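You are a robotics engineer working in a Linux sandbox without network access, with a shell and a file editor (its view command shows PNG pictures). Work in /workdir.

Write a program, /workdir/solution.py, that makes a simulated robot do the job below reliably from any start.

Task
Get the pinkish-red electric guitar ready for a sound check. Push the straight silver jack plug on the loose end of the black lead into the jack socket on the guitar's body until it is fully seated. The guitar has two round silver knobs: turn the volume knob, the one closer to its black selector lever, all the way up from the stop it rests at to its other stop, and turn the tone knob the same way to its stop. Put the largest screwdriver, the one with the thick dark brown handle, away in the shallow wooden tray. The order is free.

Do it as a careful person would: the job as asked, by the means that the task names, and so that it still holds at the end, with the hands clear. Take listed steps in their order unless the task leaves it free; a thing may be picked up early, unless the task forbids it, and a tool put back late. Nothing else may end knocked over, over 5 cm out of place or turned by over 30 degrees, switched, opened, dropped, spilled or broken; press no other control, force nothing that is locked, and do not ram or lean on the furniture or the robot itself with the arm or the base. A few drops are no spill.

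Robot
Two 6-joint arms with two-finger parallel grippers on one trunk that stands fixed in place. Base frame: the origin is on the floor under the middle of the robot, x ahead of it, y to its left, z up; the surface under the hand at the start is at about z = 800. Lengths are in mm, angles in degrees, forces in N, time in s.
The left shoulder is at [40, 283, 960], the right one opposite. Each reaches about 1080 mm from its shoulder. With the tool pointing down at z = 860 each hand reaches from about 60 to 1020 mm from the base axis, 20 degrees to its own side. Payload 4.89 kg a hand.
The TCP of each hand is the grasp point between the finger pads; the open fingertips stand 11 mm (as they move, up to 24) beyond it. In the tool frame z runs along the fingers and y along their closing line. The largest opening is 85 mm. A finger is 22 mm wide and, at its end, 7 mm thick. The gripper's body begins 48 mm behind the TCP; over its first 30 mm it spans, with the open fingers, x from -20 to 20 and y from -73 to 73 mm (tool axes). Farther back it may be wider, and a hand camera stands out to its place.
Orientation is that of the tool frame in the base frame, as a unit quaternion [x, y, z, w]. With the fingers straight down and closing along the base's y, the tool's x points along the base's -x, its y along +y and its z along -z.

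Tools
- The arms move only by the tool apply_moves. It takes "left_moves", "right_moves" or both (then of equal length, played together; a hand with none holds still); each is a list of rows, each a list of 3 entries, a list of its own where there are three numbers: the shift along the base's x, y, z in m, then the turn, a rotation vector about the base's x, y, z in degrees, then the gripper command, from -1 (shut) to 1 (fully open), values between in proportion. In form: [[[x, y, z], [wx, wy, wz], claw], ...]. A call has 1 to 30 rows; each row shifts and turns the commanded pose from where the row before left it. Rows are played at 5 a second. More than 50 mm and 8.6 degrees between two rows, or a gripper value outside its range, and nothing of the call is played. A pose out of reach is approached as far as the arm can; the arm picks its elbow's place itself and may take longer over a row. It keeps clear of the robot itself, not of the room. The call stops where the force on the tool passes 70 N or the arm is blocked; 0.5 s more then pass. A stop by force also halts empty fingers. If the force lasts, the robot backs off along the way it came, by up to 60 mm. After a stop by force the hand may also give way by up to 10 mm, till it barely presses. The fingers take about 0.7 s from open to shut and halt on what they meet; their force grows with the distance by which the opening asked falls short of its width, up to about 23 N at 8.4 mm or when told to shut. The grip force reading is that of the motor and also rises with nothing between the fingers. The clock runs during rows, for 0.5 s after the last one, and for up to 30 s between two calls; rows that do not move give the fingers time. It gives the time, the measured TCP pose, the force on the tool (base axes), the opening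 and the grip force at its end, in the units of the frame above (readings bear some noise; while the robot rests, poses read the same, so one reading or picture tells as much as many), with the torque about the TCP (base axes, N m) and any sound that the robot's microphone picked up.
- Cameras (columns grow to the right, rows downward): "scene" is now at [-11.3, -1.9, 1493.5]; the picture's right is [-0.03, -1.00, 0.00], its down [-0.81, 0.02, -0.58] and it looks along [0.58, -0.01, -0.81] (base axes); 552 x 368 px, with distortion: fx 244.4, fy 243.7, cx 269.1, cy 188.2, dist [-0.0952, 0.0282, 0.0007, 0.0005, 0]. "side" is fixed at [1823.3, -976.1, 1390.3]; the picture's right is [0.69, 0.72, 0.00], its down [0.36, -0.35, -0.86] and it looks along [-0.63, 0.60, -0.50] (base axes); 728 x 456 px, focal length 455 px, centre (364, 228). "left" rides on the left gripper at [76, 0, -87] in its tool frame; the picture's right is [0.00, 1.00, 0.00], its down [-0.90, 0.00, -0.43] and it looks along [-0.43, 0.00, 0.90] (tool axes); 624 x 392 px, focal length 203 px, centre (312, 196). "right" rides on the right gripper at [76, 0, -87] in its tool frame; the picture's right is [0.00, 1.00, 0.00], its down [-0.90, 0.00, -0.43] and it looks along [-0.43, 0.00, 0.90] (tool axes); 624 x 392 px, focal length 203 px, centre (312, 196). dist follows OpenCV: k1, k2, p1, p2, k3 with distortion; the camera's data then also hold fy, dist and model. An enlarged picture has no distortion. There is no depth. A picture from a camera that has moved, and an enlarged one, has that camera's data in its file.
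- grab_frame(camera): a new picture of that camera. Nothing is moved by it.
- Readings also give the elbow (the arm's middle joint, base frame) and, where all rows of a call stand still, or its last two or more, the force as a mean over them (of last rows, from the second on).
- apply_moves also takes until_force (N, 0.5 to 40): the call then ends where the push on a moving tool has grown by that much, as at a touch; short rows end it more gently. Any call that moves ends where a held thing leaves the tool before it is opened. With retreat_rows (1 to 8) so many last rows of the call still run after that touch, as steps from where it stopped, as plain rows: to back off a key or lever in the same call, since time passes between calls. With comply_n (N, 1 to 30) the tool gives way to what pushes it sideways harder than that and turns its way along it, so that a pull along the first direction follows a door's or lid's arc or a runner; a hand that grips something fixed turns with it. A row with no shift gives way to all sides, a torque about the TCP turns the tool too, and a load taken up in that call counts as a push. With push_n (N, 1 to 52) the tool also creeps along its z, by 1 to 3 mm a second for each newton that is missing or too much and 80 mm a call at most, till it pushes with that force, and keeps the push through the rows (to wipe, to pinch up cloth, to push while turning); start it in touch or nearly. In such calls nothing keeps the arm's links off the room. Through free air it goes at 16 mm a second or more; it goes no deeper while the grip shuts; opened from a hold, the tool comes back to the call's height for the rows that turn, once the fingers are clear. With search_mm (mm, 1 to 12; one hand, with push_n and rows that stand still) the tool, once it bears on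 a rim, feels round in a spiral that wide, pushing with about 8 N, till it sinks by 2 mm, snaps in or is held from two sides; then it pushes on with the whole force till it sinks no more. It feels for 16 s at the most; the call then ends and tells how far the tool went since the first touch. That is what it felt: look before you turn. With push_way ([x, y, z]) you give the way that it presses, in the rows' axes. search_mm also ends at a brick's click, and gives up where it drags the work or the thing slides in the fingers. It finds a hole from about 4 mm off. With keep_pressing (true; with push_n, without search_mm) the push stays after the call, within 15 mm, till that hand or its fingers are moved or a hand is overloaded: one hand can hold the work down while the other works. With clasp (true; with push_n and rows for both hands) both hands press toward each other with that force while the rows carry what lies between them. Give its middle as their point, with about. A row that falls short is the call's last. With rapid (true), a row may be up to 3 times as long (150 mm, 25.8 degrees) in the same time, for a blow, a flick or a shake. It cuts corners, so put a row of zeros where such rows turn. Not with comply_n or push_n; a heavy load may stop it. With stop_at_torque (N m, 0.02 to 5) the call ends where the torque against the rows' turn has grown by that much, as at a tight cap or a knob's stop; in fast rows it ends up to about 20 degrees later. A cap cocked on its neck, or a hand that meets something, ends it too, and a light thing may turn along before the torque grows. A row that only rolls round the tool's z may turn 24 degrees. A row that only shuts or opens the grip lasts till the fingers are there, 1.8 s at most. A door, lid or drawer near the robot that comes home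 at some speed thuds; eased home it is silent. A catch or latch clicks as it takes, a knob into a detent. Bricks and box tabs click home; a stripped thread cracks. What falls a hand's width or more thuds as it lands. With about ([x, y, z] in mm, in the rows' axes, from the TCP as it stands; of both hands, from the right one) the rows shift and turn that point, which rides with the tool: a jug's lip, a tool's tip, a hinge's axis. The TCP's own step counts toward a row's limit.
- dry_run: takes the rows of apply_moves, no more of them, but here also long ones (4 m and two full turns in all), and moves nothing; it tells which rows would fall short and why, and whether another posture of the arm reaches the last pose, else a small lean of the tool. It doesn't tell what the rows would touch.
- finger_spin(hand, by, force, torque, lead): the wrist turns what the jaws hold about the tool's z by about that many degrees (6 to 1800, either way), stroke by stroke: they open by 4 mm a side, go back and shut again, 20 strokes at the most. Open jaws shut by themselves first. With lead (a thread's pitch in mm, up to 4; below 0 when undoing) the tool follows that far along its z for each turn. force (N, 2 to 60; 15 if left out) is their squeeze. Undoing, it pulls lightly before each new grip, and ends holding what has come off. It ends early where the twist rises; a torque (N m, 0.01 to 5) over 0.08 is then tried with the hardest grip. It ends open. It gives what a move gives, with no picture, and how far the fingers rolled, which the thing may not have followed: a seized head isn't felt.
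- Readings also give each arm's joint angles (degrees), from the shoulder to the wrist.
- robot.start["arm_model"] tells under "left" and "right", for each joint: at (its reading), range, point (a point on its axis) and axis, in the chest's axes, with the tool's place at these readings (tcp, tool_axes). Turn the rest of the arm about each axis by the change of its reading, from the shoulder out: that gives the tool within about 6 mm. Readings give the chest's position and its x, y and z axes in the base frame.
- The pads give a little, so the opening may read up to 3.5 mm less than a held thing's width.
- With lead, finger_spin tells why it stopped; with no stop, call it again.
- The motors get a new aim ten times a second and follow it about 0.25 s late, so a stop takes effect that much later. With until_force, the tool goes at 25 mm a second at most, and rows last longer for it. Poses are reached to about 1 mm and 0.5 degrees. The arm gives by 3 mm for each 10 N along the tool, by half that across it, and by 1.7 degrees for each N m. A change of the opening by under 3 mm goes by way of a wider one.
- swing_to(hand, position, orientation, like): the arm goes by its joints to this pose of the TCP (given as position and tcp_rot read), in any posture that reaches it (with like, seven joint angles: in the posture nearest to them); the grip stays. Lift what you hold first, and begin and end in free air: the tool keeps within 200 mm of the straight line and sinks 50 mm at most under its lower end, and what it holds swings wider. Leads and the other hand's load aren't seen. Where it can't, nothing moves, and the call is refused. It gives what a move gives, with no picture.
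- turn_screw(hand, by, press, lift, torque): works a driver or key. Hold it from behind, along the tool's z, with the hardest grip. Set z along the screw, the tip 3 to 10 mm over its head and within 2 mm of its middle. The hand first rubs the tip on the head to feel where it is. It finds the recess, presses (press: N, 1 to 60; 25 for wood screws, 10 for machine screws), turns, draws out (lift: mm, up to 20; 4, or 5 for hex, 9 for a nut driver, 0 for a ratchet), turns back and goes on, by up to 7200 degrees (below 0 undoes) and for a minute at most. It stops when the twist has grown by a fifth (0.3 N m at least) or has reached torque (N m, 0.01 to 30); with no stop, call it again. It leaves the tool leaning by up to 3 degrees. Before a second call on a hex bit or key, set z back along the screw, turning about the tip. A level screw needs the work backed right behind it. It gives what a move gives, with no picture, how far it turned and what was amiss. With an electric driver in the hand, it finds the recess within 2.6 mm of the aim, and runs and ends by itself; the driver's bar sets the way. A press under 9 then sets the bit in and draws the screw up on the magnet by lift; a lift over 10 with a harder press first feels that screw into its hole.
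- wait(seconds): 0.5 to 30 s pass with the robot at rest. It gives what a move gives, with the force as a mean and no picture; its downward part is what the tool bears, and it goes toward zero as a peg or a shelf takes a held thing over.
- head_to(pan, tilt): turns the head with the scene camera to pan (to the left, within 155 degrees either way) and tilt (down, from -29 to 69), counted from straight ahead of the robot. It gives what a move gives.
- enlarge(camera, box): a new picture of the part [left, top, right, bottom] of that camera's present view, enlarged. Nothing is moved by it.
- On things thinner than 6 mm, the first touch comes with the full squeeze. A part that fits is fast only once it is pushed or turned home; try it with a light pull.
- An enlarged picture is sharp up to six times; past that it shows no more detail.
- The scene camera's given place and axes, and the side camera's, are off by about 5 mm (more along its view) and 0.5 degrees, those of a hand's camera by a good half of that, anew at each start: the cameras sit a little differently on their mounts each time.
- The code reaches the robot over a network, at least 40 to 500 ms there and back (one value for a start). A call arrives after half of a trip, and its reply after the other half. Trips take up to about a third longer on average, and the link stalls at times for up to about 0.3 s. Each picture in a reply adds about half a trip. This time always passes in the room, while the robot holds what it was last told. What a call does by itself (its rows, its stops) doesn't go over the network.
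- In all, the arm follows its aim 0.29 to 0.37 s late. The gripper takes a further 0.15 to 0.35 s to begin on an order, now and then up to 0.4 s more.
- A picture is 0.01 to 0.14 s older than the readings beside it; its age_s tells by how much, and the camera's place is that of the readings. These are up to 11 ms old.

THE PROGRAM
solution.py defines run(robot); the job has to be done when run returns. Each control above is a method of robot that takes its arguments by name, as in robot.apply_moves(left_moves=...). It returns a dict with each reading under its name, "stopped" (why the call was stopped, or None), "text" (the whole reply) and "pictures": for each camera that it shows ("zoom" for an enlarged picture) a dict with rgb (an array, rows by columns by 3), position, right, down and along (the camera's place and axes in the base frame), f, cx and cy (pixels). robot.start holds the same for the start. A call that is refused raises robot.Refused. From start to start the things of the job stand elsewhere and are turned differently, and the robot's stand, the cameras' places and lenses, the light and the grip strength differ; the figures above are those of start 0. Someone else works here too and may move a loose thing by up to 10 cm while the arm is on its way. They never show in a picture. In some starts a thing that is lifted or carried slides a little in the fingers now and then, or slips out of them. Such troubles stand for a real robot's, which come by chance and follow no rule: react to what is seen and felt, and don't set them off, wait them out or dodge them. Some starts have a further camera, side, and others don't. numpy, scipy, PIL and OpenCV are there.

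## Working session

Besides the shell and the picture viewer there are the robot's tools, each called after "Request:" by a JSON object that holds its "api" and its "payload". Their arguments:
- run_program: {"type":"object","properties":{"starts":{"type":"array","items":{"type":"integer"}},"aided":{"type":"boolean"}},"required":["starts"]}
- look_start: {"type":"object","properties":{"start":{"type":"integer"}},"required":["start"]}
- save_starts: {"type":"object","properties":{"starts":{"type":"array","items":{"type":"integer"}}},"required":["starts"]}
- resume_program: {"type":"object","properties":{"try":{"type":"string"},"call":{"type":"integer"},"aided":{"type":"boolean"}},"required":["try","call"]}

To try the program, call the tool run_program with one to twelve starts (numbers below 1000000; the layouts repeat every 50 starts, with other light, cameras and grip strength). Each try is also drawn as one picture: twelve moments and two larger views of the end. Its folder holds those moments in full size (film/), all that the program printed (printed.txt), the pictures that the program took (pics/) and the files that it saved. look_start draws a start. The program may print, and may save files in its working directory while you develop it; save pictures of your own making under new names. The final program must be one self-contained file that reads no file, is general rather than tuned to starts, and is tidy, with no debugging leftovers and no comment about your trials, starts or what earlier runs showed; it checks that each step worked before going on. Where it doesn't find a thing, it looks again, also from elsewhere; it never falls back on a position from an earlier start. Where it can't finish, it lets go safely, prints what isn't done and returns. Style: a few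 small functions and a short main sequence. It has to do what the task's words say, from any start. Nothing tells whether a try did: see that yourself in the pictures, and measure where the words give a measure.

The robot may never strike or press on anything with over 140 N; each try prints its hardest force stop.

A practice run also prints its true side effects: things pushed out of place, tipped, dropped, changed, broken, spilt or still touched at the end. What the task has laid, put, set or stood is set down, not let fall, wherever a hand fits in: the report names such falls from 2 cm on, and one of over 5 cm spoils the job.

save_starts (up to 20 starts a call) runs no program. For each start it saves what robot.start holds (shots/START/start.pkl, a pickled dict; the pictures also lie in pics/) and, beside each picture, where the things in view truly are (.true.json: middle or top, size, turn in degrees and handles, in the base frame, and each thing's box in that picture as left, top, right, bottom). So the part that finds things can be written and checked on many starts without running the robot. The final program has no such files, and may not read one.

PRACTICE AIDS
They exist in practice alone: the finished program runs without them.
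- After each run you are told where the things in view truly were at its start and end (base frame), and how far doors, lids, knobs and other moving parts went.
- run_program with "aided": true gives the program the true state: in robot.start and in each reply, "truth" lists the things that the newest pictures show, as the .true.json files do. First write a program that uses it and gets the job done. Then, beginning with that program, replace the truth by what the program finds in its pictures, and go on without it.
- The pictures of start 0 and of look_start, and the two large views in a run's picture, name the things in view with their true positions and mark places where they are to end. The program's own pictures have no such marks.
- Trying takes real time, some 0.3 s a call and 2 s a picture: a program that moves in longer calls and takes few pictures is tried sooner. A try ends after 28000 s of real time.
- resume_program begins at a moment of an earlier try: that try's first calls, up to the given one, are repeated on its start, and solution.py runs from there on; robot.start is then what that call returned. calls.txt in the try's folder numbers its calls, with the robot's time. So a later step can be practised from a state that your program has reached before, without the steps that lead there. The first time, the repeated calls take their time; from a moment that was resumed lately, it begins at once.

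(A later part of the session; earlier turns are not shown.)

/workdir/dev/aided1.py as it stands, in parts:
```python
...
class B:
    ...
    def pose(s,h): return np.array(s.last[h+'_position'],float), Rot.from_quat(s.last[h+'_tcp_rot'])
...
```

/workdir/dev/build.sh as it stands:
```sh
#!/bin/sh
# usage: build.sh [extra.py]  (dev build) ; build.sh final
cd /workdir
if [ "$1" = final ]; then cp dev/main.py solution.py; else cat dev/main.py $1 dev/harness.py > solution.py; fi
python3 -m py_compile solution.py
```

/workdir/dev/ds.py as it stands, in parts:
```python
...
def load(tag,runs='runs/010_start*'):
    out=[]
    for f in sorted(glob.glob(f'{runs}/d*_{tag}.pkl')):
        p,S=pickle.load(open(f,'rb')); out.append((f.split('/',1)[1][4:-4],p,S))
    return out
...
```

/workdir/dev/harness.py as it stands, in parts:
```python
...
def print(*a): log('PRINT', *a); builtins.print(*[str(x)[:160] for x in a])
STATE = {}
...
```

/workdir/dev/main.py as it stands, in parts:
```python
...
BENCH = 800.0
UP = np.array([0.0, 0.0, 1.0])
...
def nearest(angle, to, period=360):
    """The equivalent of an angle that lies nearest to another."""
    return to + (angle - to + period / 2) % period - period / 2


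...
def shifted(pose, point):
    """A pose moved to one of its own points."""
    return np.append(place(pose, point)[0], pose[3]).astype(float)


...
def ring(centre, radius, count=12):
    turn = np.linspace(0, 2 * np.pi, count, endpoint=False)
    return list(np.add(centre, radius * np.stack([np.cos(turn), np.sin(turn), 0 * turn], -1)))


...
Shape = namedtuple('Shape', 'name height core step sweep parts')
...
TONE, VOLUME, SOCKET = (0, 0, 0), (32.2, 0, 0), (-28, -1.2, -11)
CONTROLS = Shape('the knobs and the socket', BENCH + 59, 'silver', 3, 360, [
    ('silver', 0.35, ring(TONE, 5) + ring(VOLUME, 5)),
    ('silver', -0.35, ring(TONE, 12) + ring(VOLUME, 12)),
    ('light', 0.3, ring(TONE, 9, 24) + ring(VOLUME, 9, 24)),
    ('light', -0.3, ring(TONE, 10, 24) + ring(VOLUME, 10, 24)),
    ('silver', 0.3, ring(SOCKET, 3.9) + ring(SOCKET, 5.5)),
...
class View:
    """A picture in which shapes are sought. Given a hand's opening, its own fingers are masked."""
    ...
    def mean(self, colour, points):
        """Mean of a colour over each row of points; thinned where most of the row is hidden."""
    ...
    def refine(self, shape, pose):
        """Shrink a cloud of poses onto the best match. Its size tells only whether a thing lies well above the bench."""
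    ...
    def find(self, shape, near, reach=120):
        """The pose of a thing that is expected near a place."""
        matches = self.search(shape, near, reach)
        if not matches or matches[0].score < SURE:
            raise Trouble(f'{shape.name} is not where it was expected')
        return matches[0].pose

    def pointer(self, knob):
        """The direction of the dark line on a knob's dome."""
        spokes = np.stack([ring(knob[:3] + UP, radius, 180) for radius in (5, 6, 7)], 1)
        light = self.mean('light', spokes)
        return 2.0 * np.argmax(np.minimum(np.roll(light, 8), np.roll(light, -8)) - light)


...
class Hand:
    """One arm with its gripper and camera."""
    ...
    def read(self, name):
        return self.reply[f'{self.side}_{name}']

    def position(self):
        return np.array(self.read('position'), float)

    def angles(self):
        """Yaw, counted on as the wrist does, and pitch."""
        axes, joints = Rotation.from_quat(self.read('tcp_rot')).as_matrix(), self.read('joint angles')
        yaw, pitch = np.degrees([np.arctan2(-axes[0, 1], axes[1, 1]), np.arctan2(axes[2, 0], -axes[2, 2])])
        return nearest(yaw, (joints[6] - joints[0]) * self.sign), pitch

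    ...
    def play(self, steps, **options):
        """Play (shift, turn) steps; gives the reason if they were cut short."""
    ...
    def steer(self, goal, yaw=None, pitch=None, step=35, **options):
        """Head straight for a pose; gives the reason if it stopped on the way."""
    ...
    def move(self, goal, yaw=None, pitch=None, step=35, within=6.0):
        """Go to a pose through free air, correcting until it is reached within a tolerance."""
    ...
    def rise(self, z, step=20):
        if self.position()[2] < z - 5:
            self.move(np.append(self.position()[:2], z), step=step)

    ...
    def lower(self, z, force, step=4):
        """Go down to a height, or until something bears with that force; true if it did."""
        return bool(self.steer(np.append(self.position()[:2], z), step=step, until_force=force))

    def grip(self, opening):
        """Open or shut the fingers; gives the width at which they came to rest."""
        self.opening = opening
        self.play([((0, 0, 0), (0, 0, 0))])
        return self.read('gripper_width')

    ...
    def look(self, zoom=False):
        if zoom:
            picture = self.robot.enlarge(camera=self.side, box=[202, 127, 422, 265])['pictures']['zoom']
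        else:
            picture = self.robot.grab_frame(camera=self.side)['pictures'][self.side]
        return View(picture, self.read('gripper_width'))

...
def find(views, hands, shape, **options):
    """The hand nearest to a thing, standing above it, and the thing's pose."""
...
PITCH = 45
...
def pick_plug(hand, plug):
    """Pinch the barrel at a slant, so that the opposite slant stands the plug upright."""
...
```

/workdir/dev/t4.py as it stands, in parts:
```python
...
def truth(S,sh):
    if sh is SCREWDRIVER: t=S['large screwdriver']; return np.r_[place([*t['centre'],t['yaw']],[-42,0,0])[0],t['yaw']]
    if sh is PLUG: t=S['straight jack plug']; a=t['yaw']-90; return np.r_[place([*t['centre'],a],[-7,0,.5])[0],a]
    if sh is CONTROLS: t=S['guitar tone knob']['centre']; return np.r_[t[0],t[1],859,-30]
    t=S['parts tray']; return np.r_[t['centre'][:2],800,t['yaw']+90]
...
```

```bash
cd /workdir; cut -c1-210 runs/011_start3/log.txt | grep -v 'move<travel\|move<rise' | head -210
```

```text
   search tray 260 0.82[466.4,377.4,800.0,-1.5] 0.82[466.4,377.4,800.0,-1.5] 2.1s
   search tray 260 0.45[529.0,559.7,800.0,-0.2] 0.33[765.8,649.7,800.0,0.4] 2.0s
   search large sc 260 0.83[851.6,-241.4,817.0,24.8] 0.82[851.6,-241.5,817.0,24.9] 0.5s
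   search large sc 260 0.82[855.0,-243.5,817.0,25.1] 0.82[855.0,-243.4,817.0,25.1] 0.6s
   search large sc 120 0.93[831.0,-232.4,817.0,22.6] 0.90[831.0,-230.5,817.0,21.7] 0.9s
   search large sc 120 0.87[835.4,-232.4,817.0,22.7] 0.64[814.1,-241.7,817.0,204.6] 1.0s
22 r move<pick_screwdriver t45 [835.1,-232.0,866.7] F[0.5,-0.3,0.9] Mz-0.01 w47.1/0.0 
   search large sc 12 0.87[838.2,-231.7,817.0,22.8] 0.2s
24 r lower<pick_screwdriver t48 [834.7,-232.2,827.8] F[0.5,-0.7,0.6] Mz-0.03 w47.1/0.0 
25 r grip<pick_screwdriver t50 [834.9,-232.2,828.0] F[-0.3,-0.6,0.9] Mz0.01 w33.1/29.8  plug:[602,-300,806]/-90/90 sd:[869,-216,817]/24/13 v0 t150
26 r move<pick_screwdriver t51 [833.2,-234.1,900.4] F[-0.1,0.2,-0.8] Mz0.01 w33.1/30.0  plug:[602,-300,806]/-90/90 sd:[867,-218,889]/24/13 v0 t150
27 r move<carry t55 [479.6,-98.8,899.9] F[-0.3,0.5,-1.1] Mz0.02 w33.0/29.6  plug:[602,-300,806]/-90/90 sd:[511,-83,888]/25/12 tray:[455,378,820]/88/0 v0 t150
28 r lower<set_down t59 [481.9,-97.1,828.8] F[0.7,0.4,-0.1] Mz0.04 w33.0/29.7  plug:[602,-300,806]/-90/90 sd:[514,-82,817]/25/13 tray:[455,378,820]/88/0 v0 t150 stopped in row 17 (right hand): the force on the 
29 r grip<set_down t60 [481.0,-97.6,829.0] F[0.6,0.2,0.6] Mz0.0 w46.7/0.1  plug:[602,-300,806]/-90/90 sd:[513,-82,817]/25/13 tray:[455,378,820]/88/0 v0 t150
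31 r grip<park t64 [481.4,-98.9,999.7] F[0.4,1.0,-0.5] Mz0.02 w57.0/0.1 
   search large sc 120 0.94[479.3,-100.6,817.0,24.5] 0.83[481.2,-98.5,817.0,23.9] 0.7s
   search large sc 120 0.90[481.1,-100.0,817.0,24.7] 0.90[481.1,-99.8,817.0,24.7] 0.7s
39 l move<pick_screwdriver t79 [480.2,-99.8,867.2] F[0.3,0.0,-0.3] Mz-0.02 w47.1/0.0 
   search large sc 12 0.81[482.8,-99.6,817.0,24.9] 0.3s
41 l lower<pick_screwdriver t82 [479.3,-100.5,828.8] F[0.7,0.7,-0.5] Mz-0.03 w47.1/0.1 
42 l grip<pick_screwdriver t84 [479.3,-100.5,828.9] F[-0.3,0.5,0.4] Mz0.01 w33.4/29.3  plug:[602,-300,806]/-90/90 sd:[514,-85,817]/25/11 v0 t150
43 l move<pick_screwdriver t85 [479.4,-100.7,901.3] F[0.3,0.3,-0.2] Mz0.05 w33.4/29.2  plug:[602,-300,806]/-90/90 sd:[514,-85,890]/25/11 v0 t150
44 l move<carry t90 [425.9,381.6,899.6] F[0.3,-0.3,-0.2] Mz0.0 w33.7/29.8  plug:[602,-300,806]/-90/90 sd:[463,378,890]/-4/13 tray:[455,378,820]/88/0 v0 t150
45 l move<carry t91 [424.0,377.9,900.1] F[1.4,-0.3,-0.6] Mz0.03 w33.7/29.7  plug:[602,-300,806]/-90/90 sd:[461,375,891]/-4/13 tray:[455,378,820]/88/0 v0 t150
   search tray 120 0.85[456.7,375.3,800.0,-1.3] 0.85[456.8,375.3,800.0,178.7] 1.2s
47 l move<carry t93 [414.3,377.1,899.7] F[0.2,-0.3,-0.8] Mz0.03 w33.7/29.3  plug:[602,-300,806]/-90/90 sd:[452,374,890]/-4/13 tray:[455,378,820]/88/0 v0 t150
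   search tray 120 0.81[457.9,376.2,800.0,-1.7] 0.81[457.8,376.1,800.0,178.4] 1.3s
49 l move<carry t96 [416.5,376.4,899.3] F[0.1,0.9,-1.6] Mz0.0 w33.7/29.4  plug:[602,-300,806]/-90/90 sd:[454,374,890]/-4/12 tray:[455,378,820]/88/0 v0 t150
50 l lower<set_down t99 [417.6,375.5,834.5] F[0.8,-0.3,-0.8] Mz0.01 w33.5/28.9  plug:[602,-300,806]/-90/90 sd:[455,372,820]/-4/12 tray:[455,378,820]/88/0 v0 t150 stopped in row 15 (left hand): the force on the 
51 l grip<set_down t101 [417.3,375.3,834.5] F[-0.1,-0.1,-0.1] Mz0.02 w47.5/0.2  plug:[602,-300,806]/-90/90 sd:[455,372,821]/-4/13 tray:[455,378,820]/88/0 v0 t150
   search large sc 120 0.93[418.1,373.1,817.0,-4.8] 0.89[419.2,372.8,817.0,355.3] 0.8s
   search tray 120 0.84[457.5,374.1,800.0,-2.0] 0.84[457.5,374.2,800.0,-2.0] 1.0s
PRINT stow_screwdriver done
54 l grip<park t106 [416.4,376.6,999.4] F[-0.7,0.0,-0.4] Mz0.03 w57.6/0.1 
   search knobs an 260 0.75[730.3,12.5,859.0,331.7] 0.59[758.8,-3.4,859.0,149.9] 2.3s
   search knobs an 120 0.78[720.8,13.3,859.0,331.0] 0.60[748.8,-2.3,859.0,149.8] 1.2s
72 l move<controls_view t146 [722.1,13.0,939.5] F[-0.5,-0.2,0.4] Mz0.02 w84.9/0.0 
   search knobs an 30 1.05[721.0,13.6,859.0,331.0] 0.79[748.7,-2.1,859.0,149.9] 0.8s
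74 l move<controls_view t153 [718.6,13.0,939.1] F[-0.6,-0.2,0.2] Mz0.02 w84.9/0.1 
   search knobs an 30 0.96[719.5,18.6,859.0,331.0] 0.73[746.9,3.2,859.0,149.8] 0.8s
76 l move<controls_view t155 [719.8,15.7,939.2] F[1.3,-0.1,-0.1] Mz0.0 w84.9/0.0 
   search knobs an 30 0.95[719.4,18.4,859.0,331.1] 0.72[746.7,3.0,859.0,149.7] 0.8s
   pointer 76.0
78 l move<stroke t157 [747.0,1.9,893.4] F[-0.3,-0.9,0.5] Mz-0.02 w26.7/0.0 
79 l move<stroke t158 [748.7,0.4,894.5] F[0.2,0.5,0.4] Mz0.01 w26.7/0.1 
80 l lower<stroke t160 [750.6,-1.3,876.1] F[-0.4,0.3,-0.2] Mz0.01 w26.7/0.0 
81 l move<stroke t161 [747.9,0.7,876.1] F[0.7,-0.5,-0.3] Mz-0.03 w26.7/0.0 
82 l grip<stroke t162 [748.0,0.8,876.4] F[-0.7,0.7,-0.4] Mz0.01 w18.6/18.1 
83 l stroke<turn_to_stop t168 [746.8,1.3,876.3] F[-4.2,1.8,3.3] Mz0.02 w18.6/17.7  plug:[602,-300,806]/-90/90 sd:[455,372,821]/-4/13 v160 t150
84 l grip<stroke t170 [746.8,1.3,876.3] F[-0.7,0.6,0.2] Mz0.0 w23.7/0.0 
86 l move<controls_view t176 [720.0,17.6,938.4] F[-0.2,0.7,0.3] Mz0.02 w85.6/0.1 
   search knobs an 30 0.96[719.6,18.3,859.0,331.0] 0.71[746.8,3.2,859.0,150.3] 0.6s
   pointer 248.0
88 l move<stroke t178 [749.1,0.3,892.4] F[-0.1,-0.5,0.0] Mz-0.01 w27.2/0.1 
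89 l move<stroke t179 [748.6,0.1,894.2] F[-0.5,0.3,-0.4] Mz0.01 w27.2/0.1 
90 l lower<stroke t182 [747.7,0.3,877.0] F[-0.7,-0.4,-0.5] Mz0.04 w27.2/0.1 
91 l move<stroke t182 [748.6,0.8,875.9] F[0.1,0.2,-0.2] Mz-0.02 w27.2/0.0 
92 l grip<stroke t184 [748.6,0.6,875.8] F[-0.3,-0.5,-0.1] Mz0.01 w18.1/17.2 
93 l stroke<turn_to_stop t189 [747.9,1.3,875.8] F[-2.6,1.8,-0.1] Mz0.09 w18.8/18.9  plug:[602,-300,806]/-90/90 sd:[455,372,821]/-4/13 v300 t149
94 l grip<stroke t190 [748.6,0.2,876.3] F[0.4,0.4,1.0] Mz0.02 w23.4/0.1 
96 l move<controls_view t197 [719.2,17.3,938.2] F[0.6,0.1,0.0] Mz-0.04 w85.0/0.0 
   search knobs an 30 0.95[719.5,18.7,859.0,331.0] 0.71[746.8,3.3,859.0,149.8] 0.8s
   pointer 132.0
98 l move<stroke t200 [747.2,0.9,894.5] F[-0.1,-0.2,0.2] Mz0.0 w27.2/0.0 
99 l move<stroke t200 [748.6,0.5,893.5] F[-0.3,0.6,0.7] Mz0.02 w27.2/0.1 
100 l lower<stroke t202 [749.4,-0.1,876.5] F[-0.6,-0.3,0.0] Mz0.02 w27.2/0.1 
101 l move<stroke t203 [748.2,-0.6,875.3] F[-0.1,-0.5,0.1] Mz0.02 w27.2/0.1 
102 l move<stroke t204 [749.1,0.6,876.7] F[0.2,0.0,0.1] Mz0.0 w27.2/0.1 
103 l move<stroke t205 [747.8,0.3,875.3] F[0.0,0.4,0.6] Mz-0.01 w27.2/0.0 
104 l move<stroke t206 [748.9,0.7,876.2] F[0.2,-0.2,-0.5] Mz0.01 w27.2/0.1 
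105 l grip<stroke t207 [748.8,0.7,876.0] F[0.0,-0.7,0.9] Mz-0.01 w19.0/18.3 
106 l stroke<turn_to_stop t209 [748.3,0.5,876.4] F[-1.8,0.6,-0.3] Mz0.15 w19.0/17.9 
107 l grip<stroke t210 [748.3,0.5,876.4] F[0.1,-0.1,0.4] Mz0.0 w23.7/0.1 
109 l move<controls_view t213 [719.8,15.9,939.8] F[0.1,0.3,-0.1] Mz0.0 w85.1/0.1 
   search knobs an 30 0.94[719.4,18.5,859.0,331.1] 0.72[746.8,3.2,859.0,149.9] 0.6s
   pointer 126.0
111 l move<controls_view t214 [720.8,16.5,938.8] F[0.0,0.8,-0.6] Mz0.04 w85.1/0.1 
   search knobs an 30 0.95[719.7,18.6,859.0,331.2] 0.71[747.0,3.2,859.0,150.0] 0.8s
   pointer 266.0
113 l move<stroke t217 [720.3,16.3,894.2] F[-0.3,0.1,-0.1] Mz-0.03 w27.3/0.1 
114 l lower<stroke t219 [720.1,16.8,875.4] F[0.7,0.8,0.2] Mz-0.01 w27.3/0.0 
115 l move<stroke t220 [720.6,15.8,876.7] F[-0.6,0.0,0.2] Mz0.02 w27.3/0.0 
116 l move<stroke t221 [719.2,16.2,875.7] F[0.1,0.5,-0.2] Mz0.01 w27.3/0.1 
117 l move<stroke t222 [719.9,16.7,875.7] F[0.0,-0.3,0.5] Mz-0.02 w27.3/0.0 
118 l move<stroke t223 [720.9,16.0,876.7] F[0.7,-0.6,-0.6] Mz0.03 w27.3/0.1 
119 l move<stroke t223 [720.7,15.8,875.4] F[1.1,0.6,0.6] Mz0.0 w27.3/0.1 
120 l move<stroke t224 [720.7,15.8,876.5] F[0.4,0.0,-0.1] Mz-0.01 w27.3/0.0 
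121 l grip<stroke t226 [721.1,16.6,876.6] F[3.0,2.1,-0.6] Mz-0.04 w18.8/17.9 
122 l stroke<turn_to_stop t231 [719.8,17.2,876.5] F[-2.3,2.1,1.0] Mz0.08 w18.8/18.2  plug:[602,-300,806]/-90/90 sd:[455,372,821]/-4/13 v300 t300
123 l grip<stroke t232 [719.9,16.4,876.4] F[-0.2,-0.4,-0.5] Mz-0.01 w23.5/0.0 
125 l move<controls_view t238 [719.6,16.2,938.2] F[-0.1,0.0,-0.5] Mz-0.03 w85.1/0.1 
   search knobs an 30 0.95[719.6,18.6,859.0,331.1] 0.71[746.9,3.2,859.0,149.9] 0.7s
   pointer 120.0
127 l move<stroke t241 [720.9,16.6,894.6] F[-0.7,0.5,0.4] Mz0.02 w27.3/0.0 
128 l move<stroke t242 [720.0,16.1,893.3] F[-0.4,-0.2,0.8] Mz0.03 w27.3/0.1 
129 l move<stroke t243 [720.0,16.4,894.5] F[0.9,-0.2,-1.1] Mz0.02 w27.3/0.1 
130 l lower<stroke t245 [719.2,15.2,875.0] F[0.3,0.2,-0.6] Mz-0.03 w27.3/0.1 
131 l move<stroke t246 [720.1,16.7,876.6] F[-0.9,-0.7,0.4] Mz0.0 w27.3/0.1 
132 l move<stroke t247 [720.9,15.5,875.3] F[-0.2,0.2,-0.2] Mz0.04 w27.3/0.0 
133 l move<stroke t247 [720.3,16.6,876.7] F[0.9,0.4,0.4] Mz0.01 w27.3/0.0 
134 l move<stroke t248 [719.2,16.1,876.7] F[0.4,-0.1,-0.3] Mz-0.05 w27.3/0.1 
135 l move<stroke t249 [720.9,15.5,875.7] F[0.9,-0.5,0.3] Mz-0.02 w27.3/0.0 
136 l move<stroke t250 [720.8,15.5,875.9] F[-0.7,-0.9,0.4] Mz0.0 w27.3/0.1 
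137 l grip<stroke t252 [721.0,16.4,875.6] F[1.7,1.1,0.7] Mz-0.01 w18.6/17.4 
138 l stroke<turn_to_stop t253 [719.9,16.6,875.6] F[1.9,2.7,-0.1] Mz0.18 w18.6/18.0 
139 l grip<stroke t254 [719.5,15.6,876.7] F[0.4,0.0,0.3] Mz0.01 w23.4/0.1 
141 l move<controls_view t257 [720.9,15.8,938.8] F[0.5,-1.3,0.5] Mz-0.02 w84.9/0.1 
   search knobs an 30 0.93[719.5,18.4,859.0,331.0] 0.71[746.8,3.2,859.0,149.8] 0.8s
   pointer 120.0
PRINT turn_knobs done
   search jack plu 260 0.74[619.9,-308.4,806.5,179.2] 0.43[595.1,-308.8,806.5,0.5] 3.1s
   search jack plu 260 0.49[373.7,296.7,986.0,-6.8] 0.43[564.3,376.0,806.5,176.1] 3.5s
   search jack plu 260 0.88[623.7,-308.5,806.5,180.7] 0.56[590.2,-306.4,806.5,-4.8] 1.1s
   search jack plu 260 0.41[760.7,77.2,905.2,242.9] 0.41[872.3,66.6,806.5,60.5] 1.1s
   search jack plu 120 0.82[609.1,-299.3,806.5,179.3] 0.42[579.9,-300.6,806.5,2.2] 0.6s
   search knobs an 260 0.40[694.8,25.2,859.0,-1.4] 0.29[710.3,136.0,859.0,333.2] 0.6s
   search knobs an 260 0.73[730.5,12.5,859.0,331.6] 0.58[759.3,-3.5,859.0,149.6] 1.5s
   search knobs an 120 0.77[719.2,17.9,859.0,330.5] 0.58[747.8,1.6,859.0,150.0] 1.0s
164 r move<controls_view t312 [719.0,17.6,938.1] F[-0.6,0.1,-0.2] Mz0.03 w85.0/0.0 
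   search knobs an 30 1.04[720.5,17.3,859.0,330.7] 0.79[749.2,1.0,859.0,149.9] 0.8s
166 r move<controls_view t318 [719.8,17.8,939.0] F[-0.4,-0.5,0.2] Mz-0.01 w85.0/0.1 
   search knobs an 30 0.93[718.7,17.4,859.0,330.6] 0.70[746.8,1.6,859.0,149.9] 0.7s
   search jack plu 120 0.82[609.9,-299.6,806.5,178.5] 0.44[580.4,-300.7,806.5,1.5] 0.5s
   search jack plu 120 0.91[611.4,-299.4,806.5,179.4] 0.37[580.6,-299.5,806.5,0.1] 0.4s
174 r move<pick_plug t331 [619.5,-298.5,884.7] F[1.3,-0.2,-0.4] Mz0.01 w33.4/0.0 
175 r move<pick_plug t332 [620.6,-301.1,847.2] F[0.5,-0.2,0.4] Mz0.02 w33.4/0.0 
176 r move<pick_plug t333 [620.5,-298.9,846.3] F[0.1,0.2,1.0] Mz0.01 w33.4/0.0 
   search jack plu 12 0.95[608.8,-299.6,806.5,179.7] 0.1s
178 r lower<pick_plug t335 [619.9,-298.8,824.1] F[1.0,0.0,0.2] Mz0.02 w33.9/0.2  stopped in row 8 (right hand): the force on the tool changed by as much as was asked; the 
179 r move<pick_plug t336 [621.4,-299.2,825.4] F[0.0,-0.4,0.6] Mz-0.02 w33.9/0.1 
180 r grip<pick_plug t338 [621.5,-299.2,825.2] F[-1.4,-0.4,0.1] Mz0.02 w12.8/29.8  plug:[602,-299,807]/-91/90 sd:[455,372,821]/-4/13 v300 t300
181 r move<pick_plug t339 [620.2,-298.6,884.2] F[-0.1,0.6,0.0] Mz0.01 w12.8/29.7  plug:[600,-298,865]/-92/90 sd:[455,372,821]/-4/13 v300 t300
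182 r move<pick_plug t341 [620.5,-300.7,1016.8] F[0.6,-0.7,-0.2] Mz0.04 w12.8/30.0  plug:[620,-301,990]/-87/47 sd:[455,372,821]/-4/13 v300 t300
183 r move<enter_socket t345 [675.7,28.9,1015.4] F[-0.2,-0.8,-0.2] Mz0.01 w12.8/29.9  plug:[694,29,996]/-84/2 sd:[455,372,821]/-4/13 tray:[455,378,820]/88/0 v300 t300
184 r move<enter_socket t347 [676.1,30.6,915.4] F[1.1,-0.1,-0.4] Mz-0.02 w12.8/30.2  plug:[695,31,896]/-84/2 sd:[455,372,821]/-4/13 tray:[455,378,820]/88/0 v300 t300
185 r move<enter_socket t348 [676.9,29.9,914.5] F[-0.6,0.4,-0.5] Mz0.0 w12.8/30.0  plug:[695,30,895]/-84/2 sd:[455,372,821]/-4/13 tray:[455,378,820]/88/0 v300 t300
186 r move<enter_socket t349 [676.8,29.7,915.4] F[-0.5,-0.3,-0.3] Mz0.03 w12.8/30.2  plug:[695,30,896]/-84/2 sd:[455,372,821]/-4/13 tray:[455,378,820]/88/0 v300 t300
187 r enter_socket<plug_in t353 [677.4,30.0,888.0] F[-0.1,-0.6,0.7] Mz-0.03 w12.8/29.7  plug:[696,30,869]/-81/2 sd:[455,372,821]/-4/13 tray:[455,378,820]/88/0 v300 t300 the right tool went since the first touch
188 r grip<seat_plug t355 [677.4,29.9,888.0] F[0.2,-0.2,0.2] Mz-0.03 w21.5/0.0  plug:[695,29,869]/-80/1 sd:[455,372,821]/-4/13 tray:[455,378,820]/88/0 v300 t300
189 r move<seat_plug t356 [684.5,29.9,923.8] F[-0.2,-0.4,-0.5] Mz-0.01 w21.5/0.0 
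190 r grip<seat_plug t358 [684.6,29.9,923.8] F[-0.1,0.5,0.9] Mz-0.02 w9.2/29.4  plug:[695,30,869]/-80/1 sd:[455,372,821]/-4/13 tray:[455,378,820]/88/0 v300 t300
191 r lower<seat_plug t361 [684.3,30.5,903.5] F[-2.4,0.1,-0.5] Mz-0.02 w10.1/30.2  plug:[696,30,856]/-80/4 sd:[455,372,821]/-4/13 tray:[455,378,820]/88/0 v300 t300 heard: snap stopped in row 13 (right hand): th
192 r grip<seat_plug t362 [685.5,31.0,903.5] F[0.0,0.2,-0.7] Mz-0.02 w24.8/0.1  plug:[695,29,856]/-80/1 sd:[455,372,821]/-4/13 tray:[455,378,820]/88/0 v300 t300
193 r move<seat_plug t363 [642.0,29.9,946.4] F[-0.9,-0.2,0.0] Mz-0.02 w24.8/0.1 
PRINT plug_in done
194 r grip<park t365 [642.3,30.0,946.1] F[0.1,0.5,-0.9] Mz0.01 w34.8/0.1 
```

```bash
cd /workdir; cat > dev/x1.py <<'E'

def run(robot):
    hand = Hand(robot, 'right'); hand.opening = 0
    above = np.array([676.8, 29.7, 915.4])
    for dx, dy in [(0,0),(2,0),(-2,0),(3,0),(-3,0),(4,0),(-4,0),(6,0),(-6,0),(0,2),(0,-2),(0,3),(0,-3),(0,4),(0,-4),(10,0),(0,0)]:
        g = above + [dx, dy, 0]
        hand.move(g, 0, -45, step=10, within=1.0)
        st = hand.steer(g - 20 * UP, 0, -45, step=1.5, until_force=2.5)
        t = STATE['straight jack plug']
        builtins.print(dx, dy, 'off', np.round(hand.position() - above, 1), bool(st), hand.read('contact_force'), t['centre'], t['yaw'], t['tilt'])
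        hand.move(np.append(hand.position()[:2], above[2]), step=10)
E
dev/build.sh dev/x1.py
cat > dev/t7.py <<'E'
import sys; sys.path.insert(0,'dev')
from ds import load
from main import *
R=[]
for n,p,S in load('ctlz'):
    v=View(p,85); t=S['guitar tone knob']['centre']; c=v.find(CONTROLS,np.r_[t[:2],859,0],15)
    R.append([[v.pointer(shifted(c,k)+[0,0,dz,0]) for dz in(0,1,2,3)] for k in(VOLUME,TONE)]+[[*(c[:2]-t[:2]),nearest(c[3],0),0]])
R=np.array(R)
for k in (0,1): print('knob',k,'view0',R[0::2,k].mean(0).round(1),R[0::2,k].std(0).round(1),'view1',R[1::2,k].mean(0).round(1),R[1::2,k].std(0).round(1))
M=(R[0::2,2]+R[1::2,2])/2; print(M.mean(0).round(2),M.std(0).round(2)); print('half diff',((R[0::2,2]-R[1::2,2])/2).mean(0).round(2))
# nut on its own
NUT=Shape('nut',848,'seen',1,10,[('silver',1,ring((0,0,0),3.9)+ring((0,0,0),5.5)),('silver',-1,ring((0,0,0),2.6)+ring((0,0,0),7.2))])
D=[]
for n,p,S in load('ctlz'):
    v=View(p,85); t=S['guitar tone knob']['centre']; c=v.find(CONTROLS,np.r_[t[:2],859,0],15); s=shifted(c,SOCKET)
    D.append([*(v.refine(NUT,s).pose[:2]-t[:2]),*(s[:2]-t[:2])])
D=np.array(D); M=(D[0::2]+D[1::2])/2; print('nut own / from model',M.mean(0).round(2),M.std(0).round(2), ((D[0::2]-D[1::2])/2).mean(0).round(2))
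E
python3 dev/t7.py
```

```text
knob 0 view0 [68.5 65.3 62.3 58.7] [10.3 10.   9.6  8.8] view1 [41.5 50.2 57.5 65. ] [12.4 11.8 11.  10.2]
knob 1 view0 [265.8 269.5 272.8 276.5] [1.  1.2 1.  0.9] view1 [280.8 274.8 270.  265.5] [1.7 1.5 0.8 0.9]
[ -0.04   0.3  -29.08   0.  ] [0.52 0.53 0.18 0.  ]
half diff [0.01 0.14 0.05 0.  ]
nut own / from model [-25.29  12.87 -25.1   12.86] [0.64 0.57 0.53 0.5 ] [ 0.46 -0.1  -0.    0.12]
```

Request:
{"api": "resume_program", "payload": {"try": "011_start3", "call": 186, "aided": true}}

```text
start 3: the program ran to its end; ended at 441 s after 61 calls; force stops 0; side effects: guitar jack is still touched; picture: runs/012_start3/film.png
truly, at the start (base frame, mm): straight jack plug middle [602.0, -300.0, 806.0], turned -90.0 degrees; electric guitar middle [1116.0, -98.0, 829.0], turned -30.0 degrees; guitar volume knob middle [748.0, 1.0, 853.0], turned to 0.0 degrees (shut 0.0, open 300.0); guitar tone knob middle [720.0, 17.0, 853.0], turned to 150.0 degrees (shut 0.0, open 300.0); large screwdriver middle [870.0, -218.0, 817.0], turned 24.0 degrees; parts tray top [455.0, 378.0, 804.0], turned 88.0 degrees; bit case clasp middle [774.0, -298.0, 815.0], turned to -0.0 degrees (shut 90.0, open 0.0); narrow slotted bit middle [712.0, -398.0, 807.0], turned -107.0 degrees; bit case lid middle [761.0, -341.0, 805.0], turned to 0.0 degrees (shut 180.0, open 0.0); small cross-head bit middle [726.0, -403.0, 807.0], turned -107.0 degrees; pickup selector switch middle [778.0, -13.0, 858.0], turned to -28.0 degrees (shut -28.0, open 28.0); wide slotted bit middle [741.0, -407.0, 807.0], turned -107.0 degrees; bit case middle [740.0, -409.0, 809.0], turned -107.0 degrees; large cross-head bit middle [755.0, -412.0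, 807.0], turned -107.0 degrees; diagonal pliers middle [843.0, -278.0, 805.0], turned -131.0 degrees; hex bit middle [769.0, -416.0, 807.0], turned -107.0 degrees
truly, at the end (base frame, mm): straight jack plug middle [693.0, 30.0, 896.0], turned -103.0 degrees; electric guitar middle [1116.0, -98.0, 829.0], turned -30.0 degrees; guitar volume knob middle [748.0, 1.0, 853.0], turned to 300.0 degrees (shut 0.0, open 300.0); guitar tone knob middle [720.0, 17.0, 853.0], turned to 300.0 degrees (shut 0.0, open 300.0); large screwdriver middle [456.0, 374.0, 821.0], turned -2.0 degrees; parts tray top [455.0, 378.0, 804.0], turned 88.0 degrees; pickup selector switch middle [777.0, -14.0, 858.0], turned to -28.0 degrees (shut -28.0, open 28.0); neck pickup middle [947.0, -3.0, 848.0], slid to -0.0 (shut -3.0, open 2.0); hex key middle [494.0, 425.0, 806.0], turned 92.0 degrees; bit case clasp middle [774.0, -298.0, 815.0], turned to -0.0 degrees (shut 90.0, open 0.0); parts tray middle [455.0, 378.0, 820.0], turned 88.0 degrees; diagonal pliers middle [843.0, -278.0, 805.0], turned -131.0 degrees; bit case lid middle [761.0, -341.0, 805.0], turned to 0.0 degrees (shut 180.0, open 0.0); sanding block middle [680.0, 760.0, 815.0], turned -10.0 degrees; diagonal pliers handle middle [860.0, -307.0, 805.0], turned to 0.0 degrees (shut 0.0, open -24.0); ash test board middle [740.0, 620.0, 821.0], turned 0.0 degrees
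truly, parts that move: guitar volume knob turns from 0 (shut) to 300 (open) degrees: 0 at the start, 0 to 300 on the way, 300 at the end; guitar tone knob turns from 0 (shut) to 300 (open) degrees: 150 at the start, 150 to 300 on the way, 300 at the end; bit case clasp turns from 90 (shut) to 0 (open) degrees: -0 at the start, -0 to -0 on the way, -0 at the end; bit case lid turns from 180 (shut) to 0 (open) degrees: 0 at the start, 0 to 0 on the way, 0 at the end; pickup selector switch turns from -28 (shut) to 28 (open) degrees: -28 at the start, -28 to -28 on the way, -28 at the end; neck pickup slides from -3 (shut) to 2 (open) mm: -0 at the start, -0 to -0 on the way, -0 at the end; diagonal pliers handle turns from 0 (shut) to -24 (open) degrees: 0 at the start, 0 to 0 on the way, 0 at the end
0 0 off [ -0.2  -0.7 -18.3] False [-0.1, -0.1, 0.9] [695.0, 29.0, 878.0] -97.0 1
2 0 off [  1.4  -0.7 -14.3] True [-0.2, -0.5, -0.7] [697.0, 29.0, 883.0] -97.0 1
-2 0 off [ -1.6  -0.1 -10.9] True [0.0, 0.3, -0.3] [693.0, 30.0, 886.0] -99.0 3
3 0 off [  3.2  -0.2 -18.8] False [0.3, -1.6, 1.8] [698.0, 29.0, 878.0] -100.0 5
-3 0 off [ -4.2   1.3 -10.9] True [0.1, -0.1, 0.3] [690.0, 31.0, 886.0] -100.0 6
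4 0 off [  4.2  -0.2 -19.1] True [0.0, -0.4, -0.1] [699.0, 29.0, 878.0] -100.0 6
-4 0 off [ -3.6  -0.7 -11. ] True [-0.5, -0.3, 0.8] [691.0, 29.0, 886.0] -100.0 6
6 0 off [  6.5  -0.2 -13.6] True [0.1, -0.2, -0.1] [701.0, 30.0, 883.0] -100.0 6
-6 0 off [ -5.9   1.1 -10.8] True [-0.5, -0.4, 0.0] [688.0, 31.0, 886.0] -101.0 7
0 2 off [ -0.1   1.7 -11. ] True [-0.2, 0.3, 0.4] [694.0, 32.0, 886.0] -100.0 7
0 -2 off [  0.5  -2.8 -10.9] True [0.0, 0.7, -0.4] [695.0, 27.0, 886.0] -101.0 7
0 3 off [ -0.2   3.9 -11.3] True [0.8, 0.2, -0.2] [694.0, 34.0, 886.0] -100.0 6
0 -3 off [ -0.4  -4.3 -10.9] True [0.1, 0.7, 0.3] [694.0, 26.0, 886.0] -101.0 7
0 4 off [ -0.1   5.  -11.7] True [0.5, -0.2, 0.3] [694.0, 35.0, 885.0] -102.0 11
0 -4 off [  0.2  -3.7 -11.4] True [1.1, 0.4, 0.5] [694.0, 26.0, 885.0] -102.0 11
10 0 off [  9.    0.1 -18.9] True [0.6, -1.9, -0.1] [703.0, 30.0, 878.0] -102.0 12
0 0 off [ -0.1   0.3 -11.4] True [0.7, 0.2, -0.4] [693.0, 30.0, 885.0] -102.0 12
```

```bash
cd /workdir; for f in runs/010_start*/log.txt; do grep -B3 '^r src' $f | head -1 | sed 's/.*t [0-9.]* \(\[[^]]*\]\).* w [0-9.]* \([0-9.]*\) | \(plug[^ ]* [^ ]* [^ ]*\).*/\1 \2 \3/'; done
cat > dev/x1.py <<'E'

def run(robot):
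    hand = Hand(robot, 'right'); hand.opening = 0
    above = np.array([676.8, 29.7, 912.4])
    grasp = np.array([621.5,-299.2,825.2])
    def regrip():
        hand.way_back = [(grasp + 60 * UP, 0, PITCH), (grasp + 190 * UP, 0, 0), (above + 100 * UP, 0, -PITCH)]
        hand.rise(above[2] + 100)
        for position, yaw, pitch in hand.way_back[::-1]: hand.move(position, yaw, pitch, step=25)
        hand.lower(BENCH, 4); hand.grip(34); hand.rise(880); hand.look()
        t = STATE['straight jack plug']; p = shifted([*t['centre'], t['yaw'] - 90], (-7, 0, 0)); p[2] = 806.5
        pick_plug(hand, p); hand.move(above + 100 * UP, 0, -PITCH, step=25)
        return t['centre'], t['yaw']
    for mode, dx, dy in [(m,*d) for m in 'cs' for d in [(1,2),(1,-2),(1,3),(4,0),(-1.5,0),(-3.5,0)]]:
        g = above + [dx, dy, 0]
        hand.move(g, 0, -45, step=20, within=0.9); p0 = hand.position(); l0 = STATE['straight jack plug']['tilt']
        if mode == 'c': st = hand.steer(g - 26 * UP, 0, -45, step=1.5, until_force=6, comply_n=1.5)
        else: st = hand.play([((0, 0, 0), (0, 0, 0))] * 5, push_n=9, search_mm=3, push_way=[0, 0, -1])
        t = STATE['straight jack plug']
        s = f"{mode} {np.round(p0 - above, 1)} lean{l0} -> {np.round(hand.position() - above, 1)} {np.round(hand.angles(),1)} {t['centre'][2]} lean{t['tilt']} {(st or '')[28:70]}"
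        hand.move(np.append(hand.position()[:2], above[2]), step=8)
        builtins.print(s, regrip())
E
dev/build.sh dev/x1.py
```

```text
[728.0, -69.6, 917.5] 26.2 plug:[748, -70, 900]/-87/1
[677.6, -18.8, 917.1] 41.8 plug:[696, -19, 899]/-88/1
[729.1, -20.5, 917.1] 36.9 plug:[748, -21, 900]/-88/1
[674.6, 31.0, 916.2] 32.1 plug:[693, 31, 899]/-90/4
[679.5, 29.0, 916.8] 41.9 plug:[698, 29, 899]/-93/5
[626.8, -69.8, 917.0] 38.8 plug:[645, -69, 900]/-88/1
[626.1, -20.1, 917.2] 36.8 plug:[646, -20, 901]/-89/1
[625.1, -73.1, 917.7] 25.4 plug:[644, -73, 900]/-91/2
[626.9, 30.2, 916.6] 21.6 plug:[646, 30, 900]/-88/2
[627.5, 28.7, 916.5] 36.3 plug:[646, 28, 900]/-87/4
[678.7, 28.2, 917.2] 29.8 plug:[697, 28, 900]/-91/2
[675.8, 28.0, 916.4] 43.5 plug:[693, 28, 899]/-80/5
```

Request:
{"api": "resume_program", "payload": {"try": "011_start3", "call": 186, "aided": true}}

```text
start 3: the program crashed; ended at 573 s after 134 calls; force stops 0; side effects: none; picture: runs/013_start3/film.png
truly, at the start (base frame, mm): straight jack plug middle [602.0, -300.0, 806.0], turned -90.0 degrees; electric guitar middle [1116.0, -98.0, 829.0], turned -30.0 degrees; guitar volume knob middle [748.0, 1.0, 853.0], turned to 0.0 degrees (shut 0.0, open 300.0); guitar tone knob middle [720.0, 17.0, 853.0], turned to 150.0 degrees (shut 0.0, open 300.0); large screwdriver middle [870.0, -218.0, 817.0], turned 24.0 degrees; parts tray top [455.0, 378.0, 804.0], turned 88.0 degrees; bit case clasp middle [774.0, -298.0, 815.0], turned to -0.0 degrees (shut 90.0, open 0.0); narrow slotted bit middle [712.0, -398.0, 807.0], turned -107.0 degrees; bit case lid middle [761.0, -341.0, 805.0], turned to 0.0 degrees (shut 180.0, open 0.0); small cross-head bit middle [726.0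, -403.0, 807.0], turned -107.0 degrees; pickup selector switch middle [778.0, -13.0, 858.0], turned to -28.0 degrees (shut -28.0, open 28.0); wide slotted bit middle [741.0, -407.0, 807.0], turned -107.0 degrees; bit case middle [740.0, -409.0, 809.0], turned -107.0 degrees; large cross-head bit middle [755.0, -412.0, 807.0], turned -107.0 degrees; diagonal pliers middle [843.0, -278.0, 805.0], turned -131.0 degrees; hex bit middle [769.0, -416.0, 807.0], turned -107.0 degrees
truly, at the end (base frame, mm): straight jack plug middle [577.0, -287.0, 807.0], turned -103.0 degrees; electric guitar middle [1116.0, -98.0, 829.0], turned -30.0 degrees; guitar volume knob middle [748.0, 1.0, 853.0], turned to 300.0 degrees (shut 0.0, open 300.0); guitar tone knob middle [720.0, 17.0, 853.0], turned to 300.0 degrees (shut 0.0, open 300.0); large screwdriver middle [456.0, 374.0, 821.0], turned -2.0 degrees; parts tray top [455.0, 378.0, 804.0], turned 88.0 degrees; narrow slotted bit middle [712.0, -398.0, 807.0], turned -107.0 degrees; small cross-head bit middle [726.0, -403.0, 807.0], turned -107.0 degrees; bit case lid middle [761.0, -341.0, 805.0], turned to -0.0 degrees (shut 180.0, open 0.0); bit case clasp middle [774.0, -298.0, 815.0], turned to -0.0 degrees (shut 90.0, open 0.0); wide slotted bit middle [741.0, -407.0, 807.0], turned -107.0 degrees; bit case middle [740.0, -409.0, 809.0], turned -107.0 degrees; diagonal pliers middle [843.0, -278.0, 805.0], turned -131.0 degrees; diagonal pliers handle middle [860.0, -307.0, 805.0], turned to 0.0 degrees (shut 0.0, open -24.0); pickup selector switch middle [777.0, -14.0, 858.0], turned to -28.0 degrees (shut -28.0, open 28.0); hex key middle [494.0, 425.0, 806.0], turned 92.0 degrees
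truly, parts that move: guitar volume knob turns from 0 (shut) to 300 (open) degrees: 0 at the start, 0 to 300 on the way, 300 at the end; guitar tone knob turns from 0 (shut) to 300 (open) degrees: 150 at the start, 150 to 300 on the way, 300 at the end; bit case clasp turns from 90 (shut) to 0 (open) degrees: -0 at the start, -0 to -0 on the way, -0 at the end; bit case lid turns from 180 (shut) to 0 (open) degrees: 0 at the start, 0 to 0 on the way, -0 at the end; pickup selector switch turns from -28 (shut) to 28 (open) degrees: -28 at the start, -28 to -28 on the way, -28 at the end; neck pickup slides from -3 (shut) to 2 (open) mm: -0 at the start, -0 to -0 on the way, -0 at the end; diagonal pliers handle turns from 0 (shut) to -24 (open) degrees: 0 at the start, 0 to 0 on the way, 0 at the end
c [0.8 1.7 0.6] lean2 -> [  0.4   1.1 -11.1] [ -0.3 -45. ] 882.0 lean2 d): the force on the tool changed by as mu ([601.0, -288.0, 806.0], -111.0)
c [ 0.9 -1.9  0.7] lean4 -> [  1.   -1.6 -21.8] [  0.2 -45.1] 874.0 lean2 d): the force on the tool changed by as mu ([592.0, -286.0, 806.0], -109.0)
c [ 0.8  3.1 -0.3] lean4 -> [  0.5   2.7 -10.3] [ -0.2 -44.8] 886.0 lean4 d): the force on the tool changed by as mu ([596.0, -286.0, 806.0], -110.0)
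c [ 3.8 -0.3  0.1] lean4 -> [  3.8  -0.8 -23.8] [  0.2 -45. ] 873.0 lean6 d): the force on the tool changed by as mu ([596.0, -288.0, 806.0], -110.0)
c [-0.9  0.3  0.5] lean1 -> [ -1.2  -0.3 -21.7] [ -0.3 -45.2] 875.0 lean0 d): the force on the tool changed by as mu ([598.0, -288.0, 806.0], -111.0)
Traceback (most recent call last):
  File "solution.py", line 662, in run
    try: _run(Spy(robot))
         ~~~~^^^^^^^^^^^^
  File "solution.py", line 615, in run
    builtins.print(s, regrip())
                      ~~~~~~^^
  File "solution.py", line 605, in regrip
    pick_plug(hand, p); hand.move(above + 100 * UP, 0, -PITCH, step=25)
    ~~~~~~~~~^^^^^^^^^
  File "solution.py", line 543, in pick_plug
    hand.move(position, yaw, pitch, step=18)
    ~~~~~~~~~^^^^^^^^^^^^^^^^^^^^^^^^^^^^^^^
  File "solution.py", line 268, in move
    raise Trouble(self.reply['stopped'])
<run_path>.Trouble: stopped in row 3 (right hand): the held thing left the tool; the commanded pose is now the measured one
```

```bash
cd /workdir; grep 'pick_plug\|regrip' runs/013_start3/log.txt | grep -v "move<regrip" | cut -c1-150 | sed 's/sd:.*//' | tail -42
```

```text
59 r move<pick_plug t448 [611.5,-291.2,847.1] F[-0.3,-0.1,0.0] Mz-0.01 w34.5/0.0 
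61 r lower<pick_plug t451 [611.3,-292.8,824.0] F[-0.2,0.2,0.7] Mz-0.03 w34.5/0.0  stopped in row 9 (right hand): the force on the tool changed by as m
62 r move<pick_plug t452 [611.0,-291.7,825.0] F[-0.7,-0.3,0.8] Mz0.02 w34.5/0.0 
63 r grip<pick_plug t453 [611.0,-291.8,825.0] F[0.6,0.3,-0.9] Mz0.01 w12.6/29.4 
64 r move<pick_plug t454 [611.5,-291.8,884.1] F[-0.5,0.3,-0.4] Mz-0.01 w12.6/29.5  plug:[597,-286,866]/-110/90 
65 r move<pick_plug t457 [610.9,-293.1,1016.2] F[0.8,0.2,-2.1] Mz0.03 w12.6/29.6  plug:[613,-294,992]/-110/45 
76 r lower<regrip t481 [622.9,-299.8,825.0] F[0.2,0.3,0.3] Mz-0.02 w12.6/29.6  plug:[608,-300,807]/-90/90 
77 r grip<regrip t483 [623.4,-300.7,825.0] F[0.2,0.6,0.5] Mz-0.02 w33.5/0.1  plug:[596,-288,806]/-110/90 
80 r move<pick_plug t486 [610.5,-293.7,884.6] F[-0.3,0.1,-0.2] Mz0.0 w33.5/0.1  plug:[596,-288,806]/-110/90 
81 r move<pick_plug t487 [609.7,-293.5,845.5] F[0.6,-0.5,0.1] Mz-0.02 w33.5/0.1 
82 r move<pick_plug t488 [611.9,-293.6,847.6] F[0.7,0.7,0.8] Mz0.03 w33.5/0.0 
83 r move<pick_plug t488 [611.9,-293.6,846.3] F[-0.3,-0.4,-0.1] Mz0.01 w33.5/0.0 
85 r lower<pick_plug t491 [611.7,-294.0,823.9] F[0.8,0.0,0.4] Mz0.02 w33.5/0.1  stopped in row 8 (right hand): the force on the tool changed by as muc
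86 r move<pick_plug t492 [611.5,-293.6,825.4] F[-0.3,-0.6,1.0] Mz0.03 w33.5/0.0 
87 r grip<pick_plug t494 [611.6,-293.6,825.1] F[-0.3,0.1,-0.7] Mz-0.01 w12.8/29.4  plug:[596,-288,807]/-110/90 
88 r move<pick_plug t495 [611.4,-293.3,884.7] F[-0.7,-0.5,0.1] Mz0.01 w12.8/29.8  plug:[596,-288,866]/-111/90 
89 r move<pick_plug t497 [611.5,-294.7,1015.1] F[-0.1,0.6,-0.4] Mz0.02 w12.8/30.4  plug:[613,-295,991]/-109/46 
99 r lower<regrip t521 [621.7,-299.2,825.0] F[0.2,0.0,0.4] Mz-0.01 w12.8/30.0  plug:[606,-299,807]/-90/90 
100 r grip<regrip t522 [621.7,-299.2,825.0] F[0.0,0.6,-0.4] Mz0.02 w33.7/0.0  plug:[598,-288,806]/-111/90 
103 r move<pick_plug t526 [614.7,-294.1,884.4] F[-0.1,-0.7,-0.1] Mz-0.01 w33.7/0.1  plug:[598,-288,806]/-111/90 
104 r move<pick_plug t527 [612.4,-294.4,846.3] F[-0.4,-0.7,0.0] Mz-0.02 w33.7/0.0 
105 r move<pick_plug t528 [613.3,-294.0,847.5] F[0.3,0.1,0.8] Mz-0.02 w33.7/0.0 
107 r lower<pick_plug t530 [612.2,-294.6,824.1] F[0.9,-0.6,0.5] Mz0.01 w33.7/0.1  stopped in row 9 (right hand): the force on the tool changed by as m
108 r move<pick_plug t531 [613.0,-293.9,825.1] F[1.1,-0.2,0.7] Mz-0.03 w33.7/0.0 
109 r grip<pick_plug t532 [613.9,-293.4,825.1] F[-0.2,-0.8,-0.9] Mz0.02 w12.9/29.8  plug:[598,-288,807]/-111/90 
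110 r move<pick_plug t534 [613.3,-294.7,885.7] F[-0.2,-1.1,-0.1] Mz-0.03 w12.9/30.2  plug:[598,-289,867]/-112/90 
111 r move<pick_plug t536 [613.4,-292.8,1014.2] F[0.1,-0.4,-0.8] Mz0.01 w12.9/30.4  plug:[614,-293,990]/-108/48 
121 r lower<regrip t559 [622.2,-300.3,826.5] F[0.6,0.4,0.1] Mz-0.01 w12.9/30.2  plug:[606,-300,808]/-91/91 
122 r grip<regrip t560 [622.4,-300.4,826.3] F[0.4,-0.5,0.9] Mz0.01 w34.3/0.1  plug:[595,-288,806]/-107/90 
125 r move<pick_plug t563 [611.2,-291.9,885.0] F[0.3,-0.1,0.0] Mz0.02 w34.3/0.0  plug:[595,-288,806]/-107/90 
126 r move<pick_plug t564 [610.1,-291.5,848.0] F[0.2,-0.5,0.5] Mz0.01 w34.3/0.1 
127 r move<pick_plug t565 [610.7,-293.6,846.2] F[-0.1,0.6,0.6] Mz-0.05 w34.3/0.1 
128 r move<pick_plug t566 [610.1,-292.7,847.6] F[0.1,0.5,-0.3] Mz0.02 w34.3/0.1 
130 r lower<pick_plug t568 [610.7,-292.5,824.0] F[-0.8,-0.4,1.2] Mz0.0 w34.3/0.2  stopped in row 8 (right hand): the force on the tool changed by as m
131 r move<pick_plug t569 [610.7,-292.6,825.2] F[0.8,0.6,0.9] Mz-0.02 w34.3/0.1 
132 r grip<pick_plug t570 [610.7,-292.7,825.1] F[-0.8,0.5,0.5] Mz0.05 w12.8/29.7  plug:[595,-288,807]/-108/90 
133 r move<pick_plug t572 [610.9,-293.9,885.0] F[0.2,0.5,-0.3] Mz-0.02 w1.7/1.7  plug:[577,-287,807]/-103/90 
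134 r move<pick_plug t573 [609.1,-293.3,896.3] F[-1.4,0.7,1.7] Mz0.02 w0.0/24.0  stopped in row 3 (right hand): the held thing left the tool; the comm
    builtins.print(s, regrip())
  File "solution.py", line 605, in regrip
    pick_plug(hand, p); hand.move(above + 100 * UP, 0, -PITCH, step=25)
  File "solution.py", line 543, in pick_plug
```

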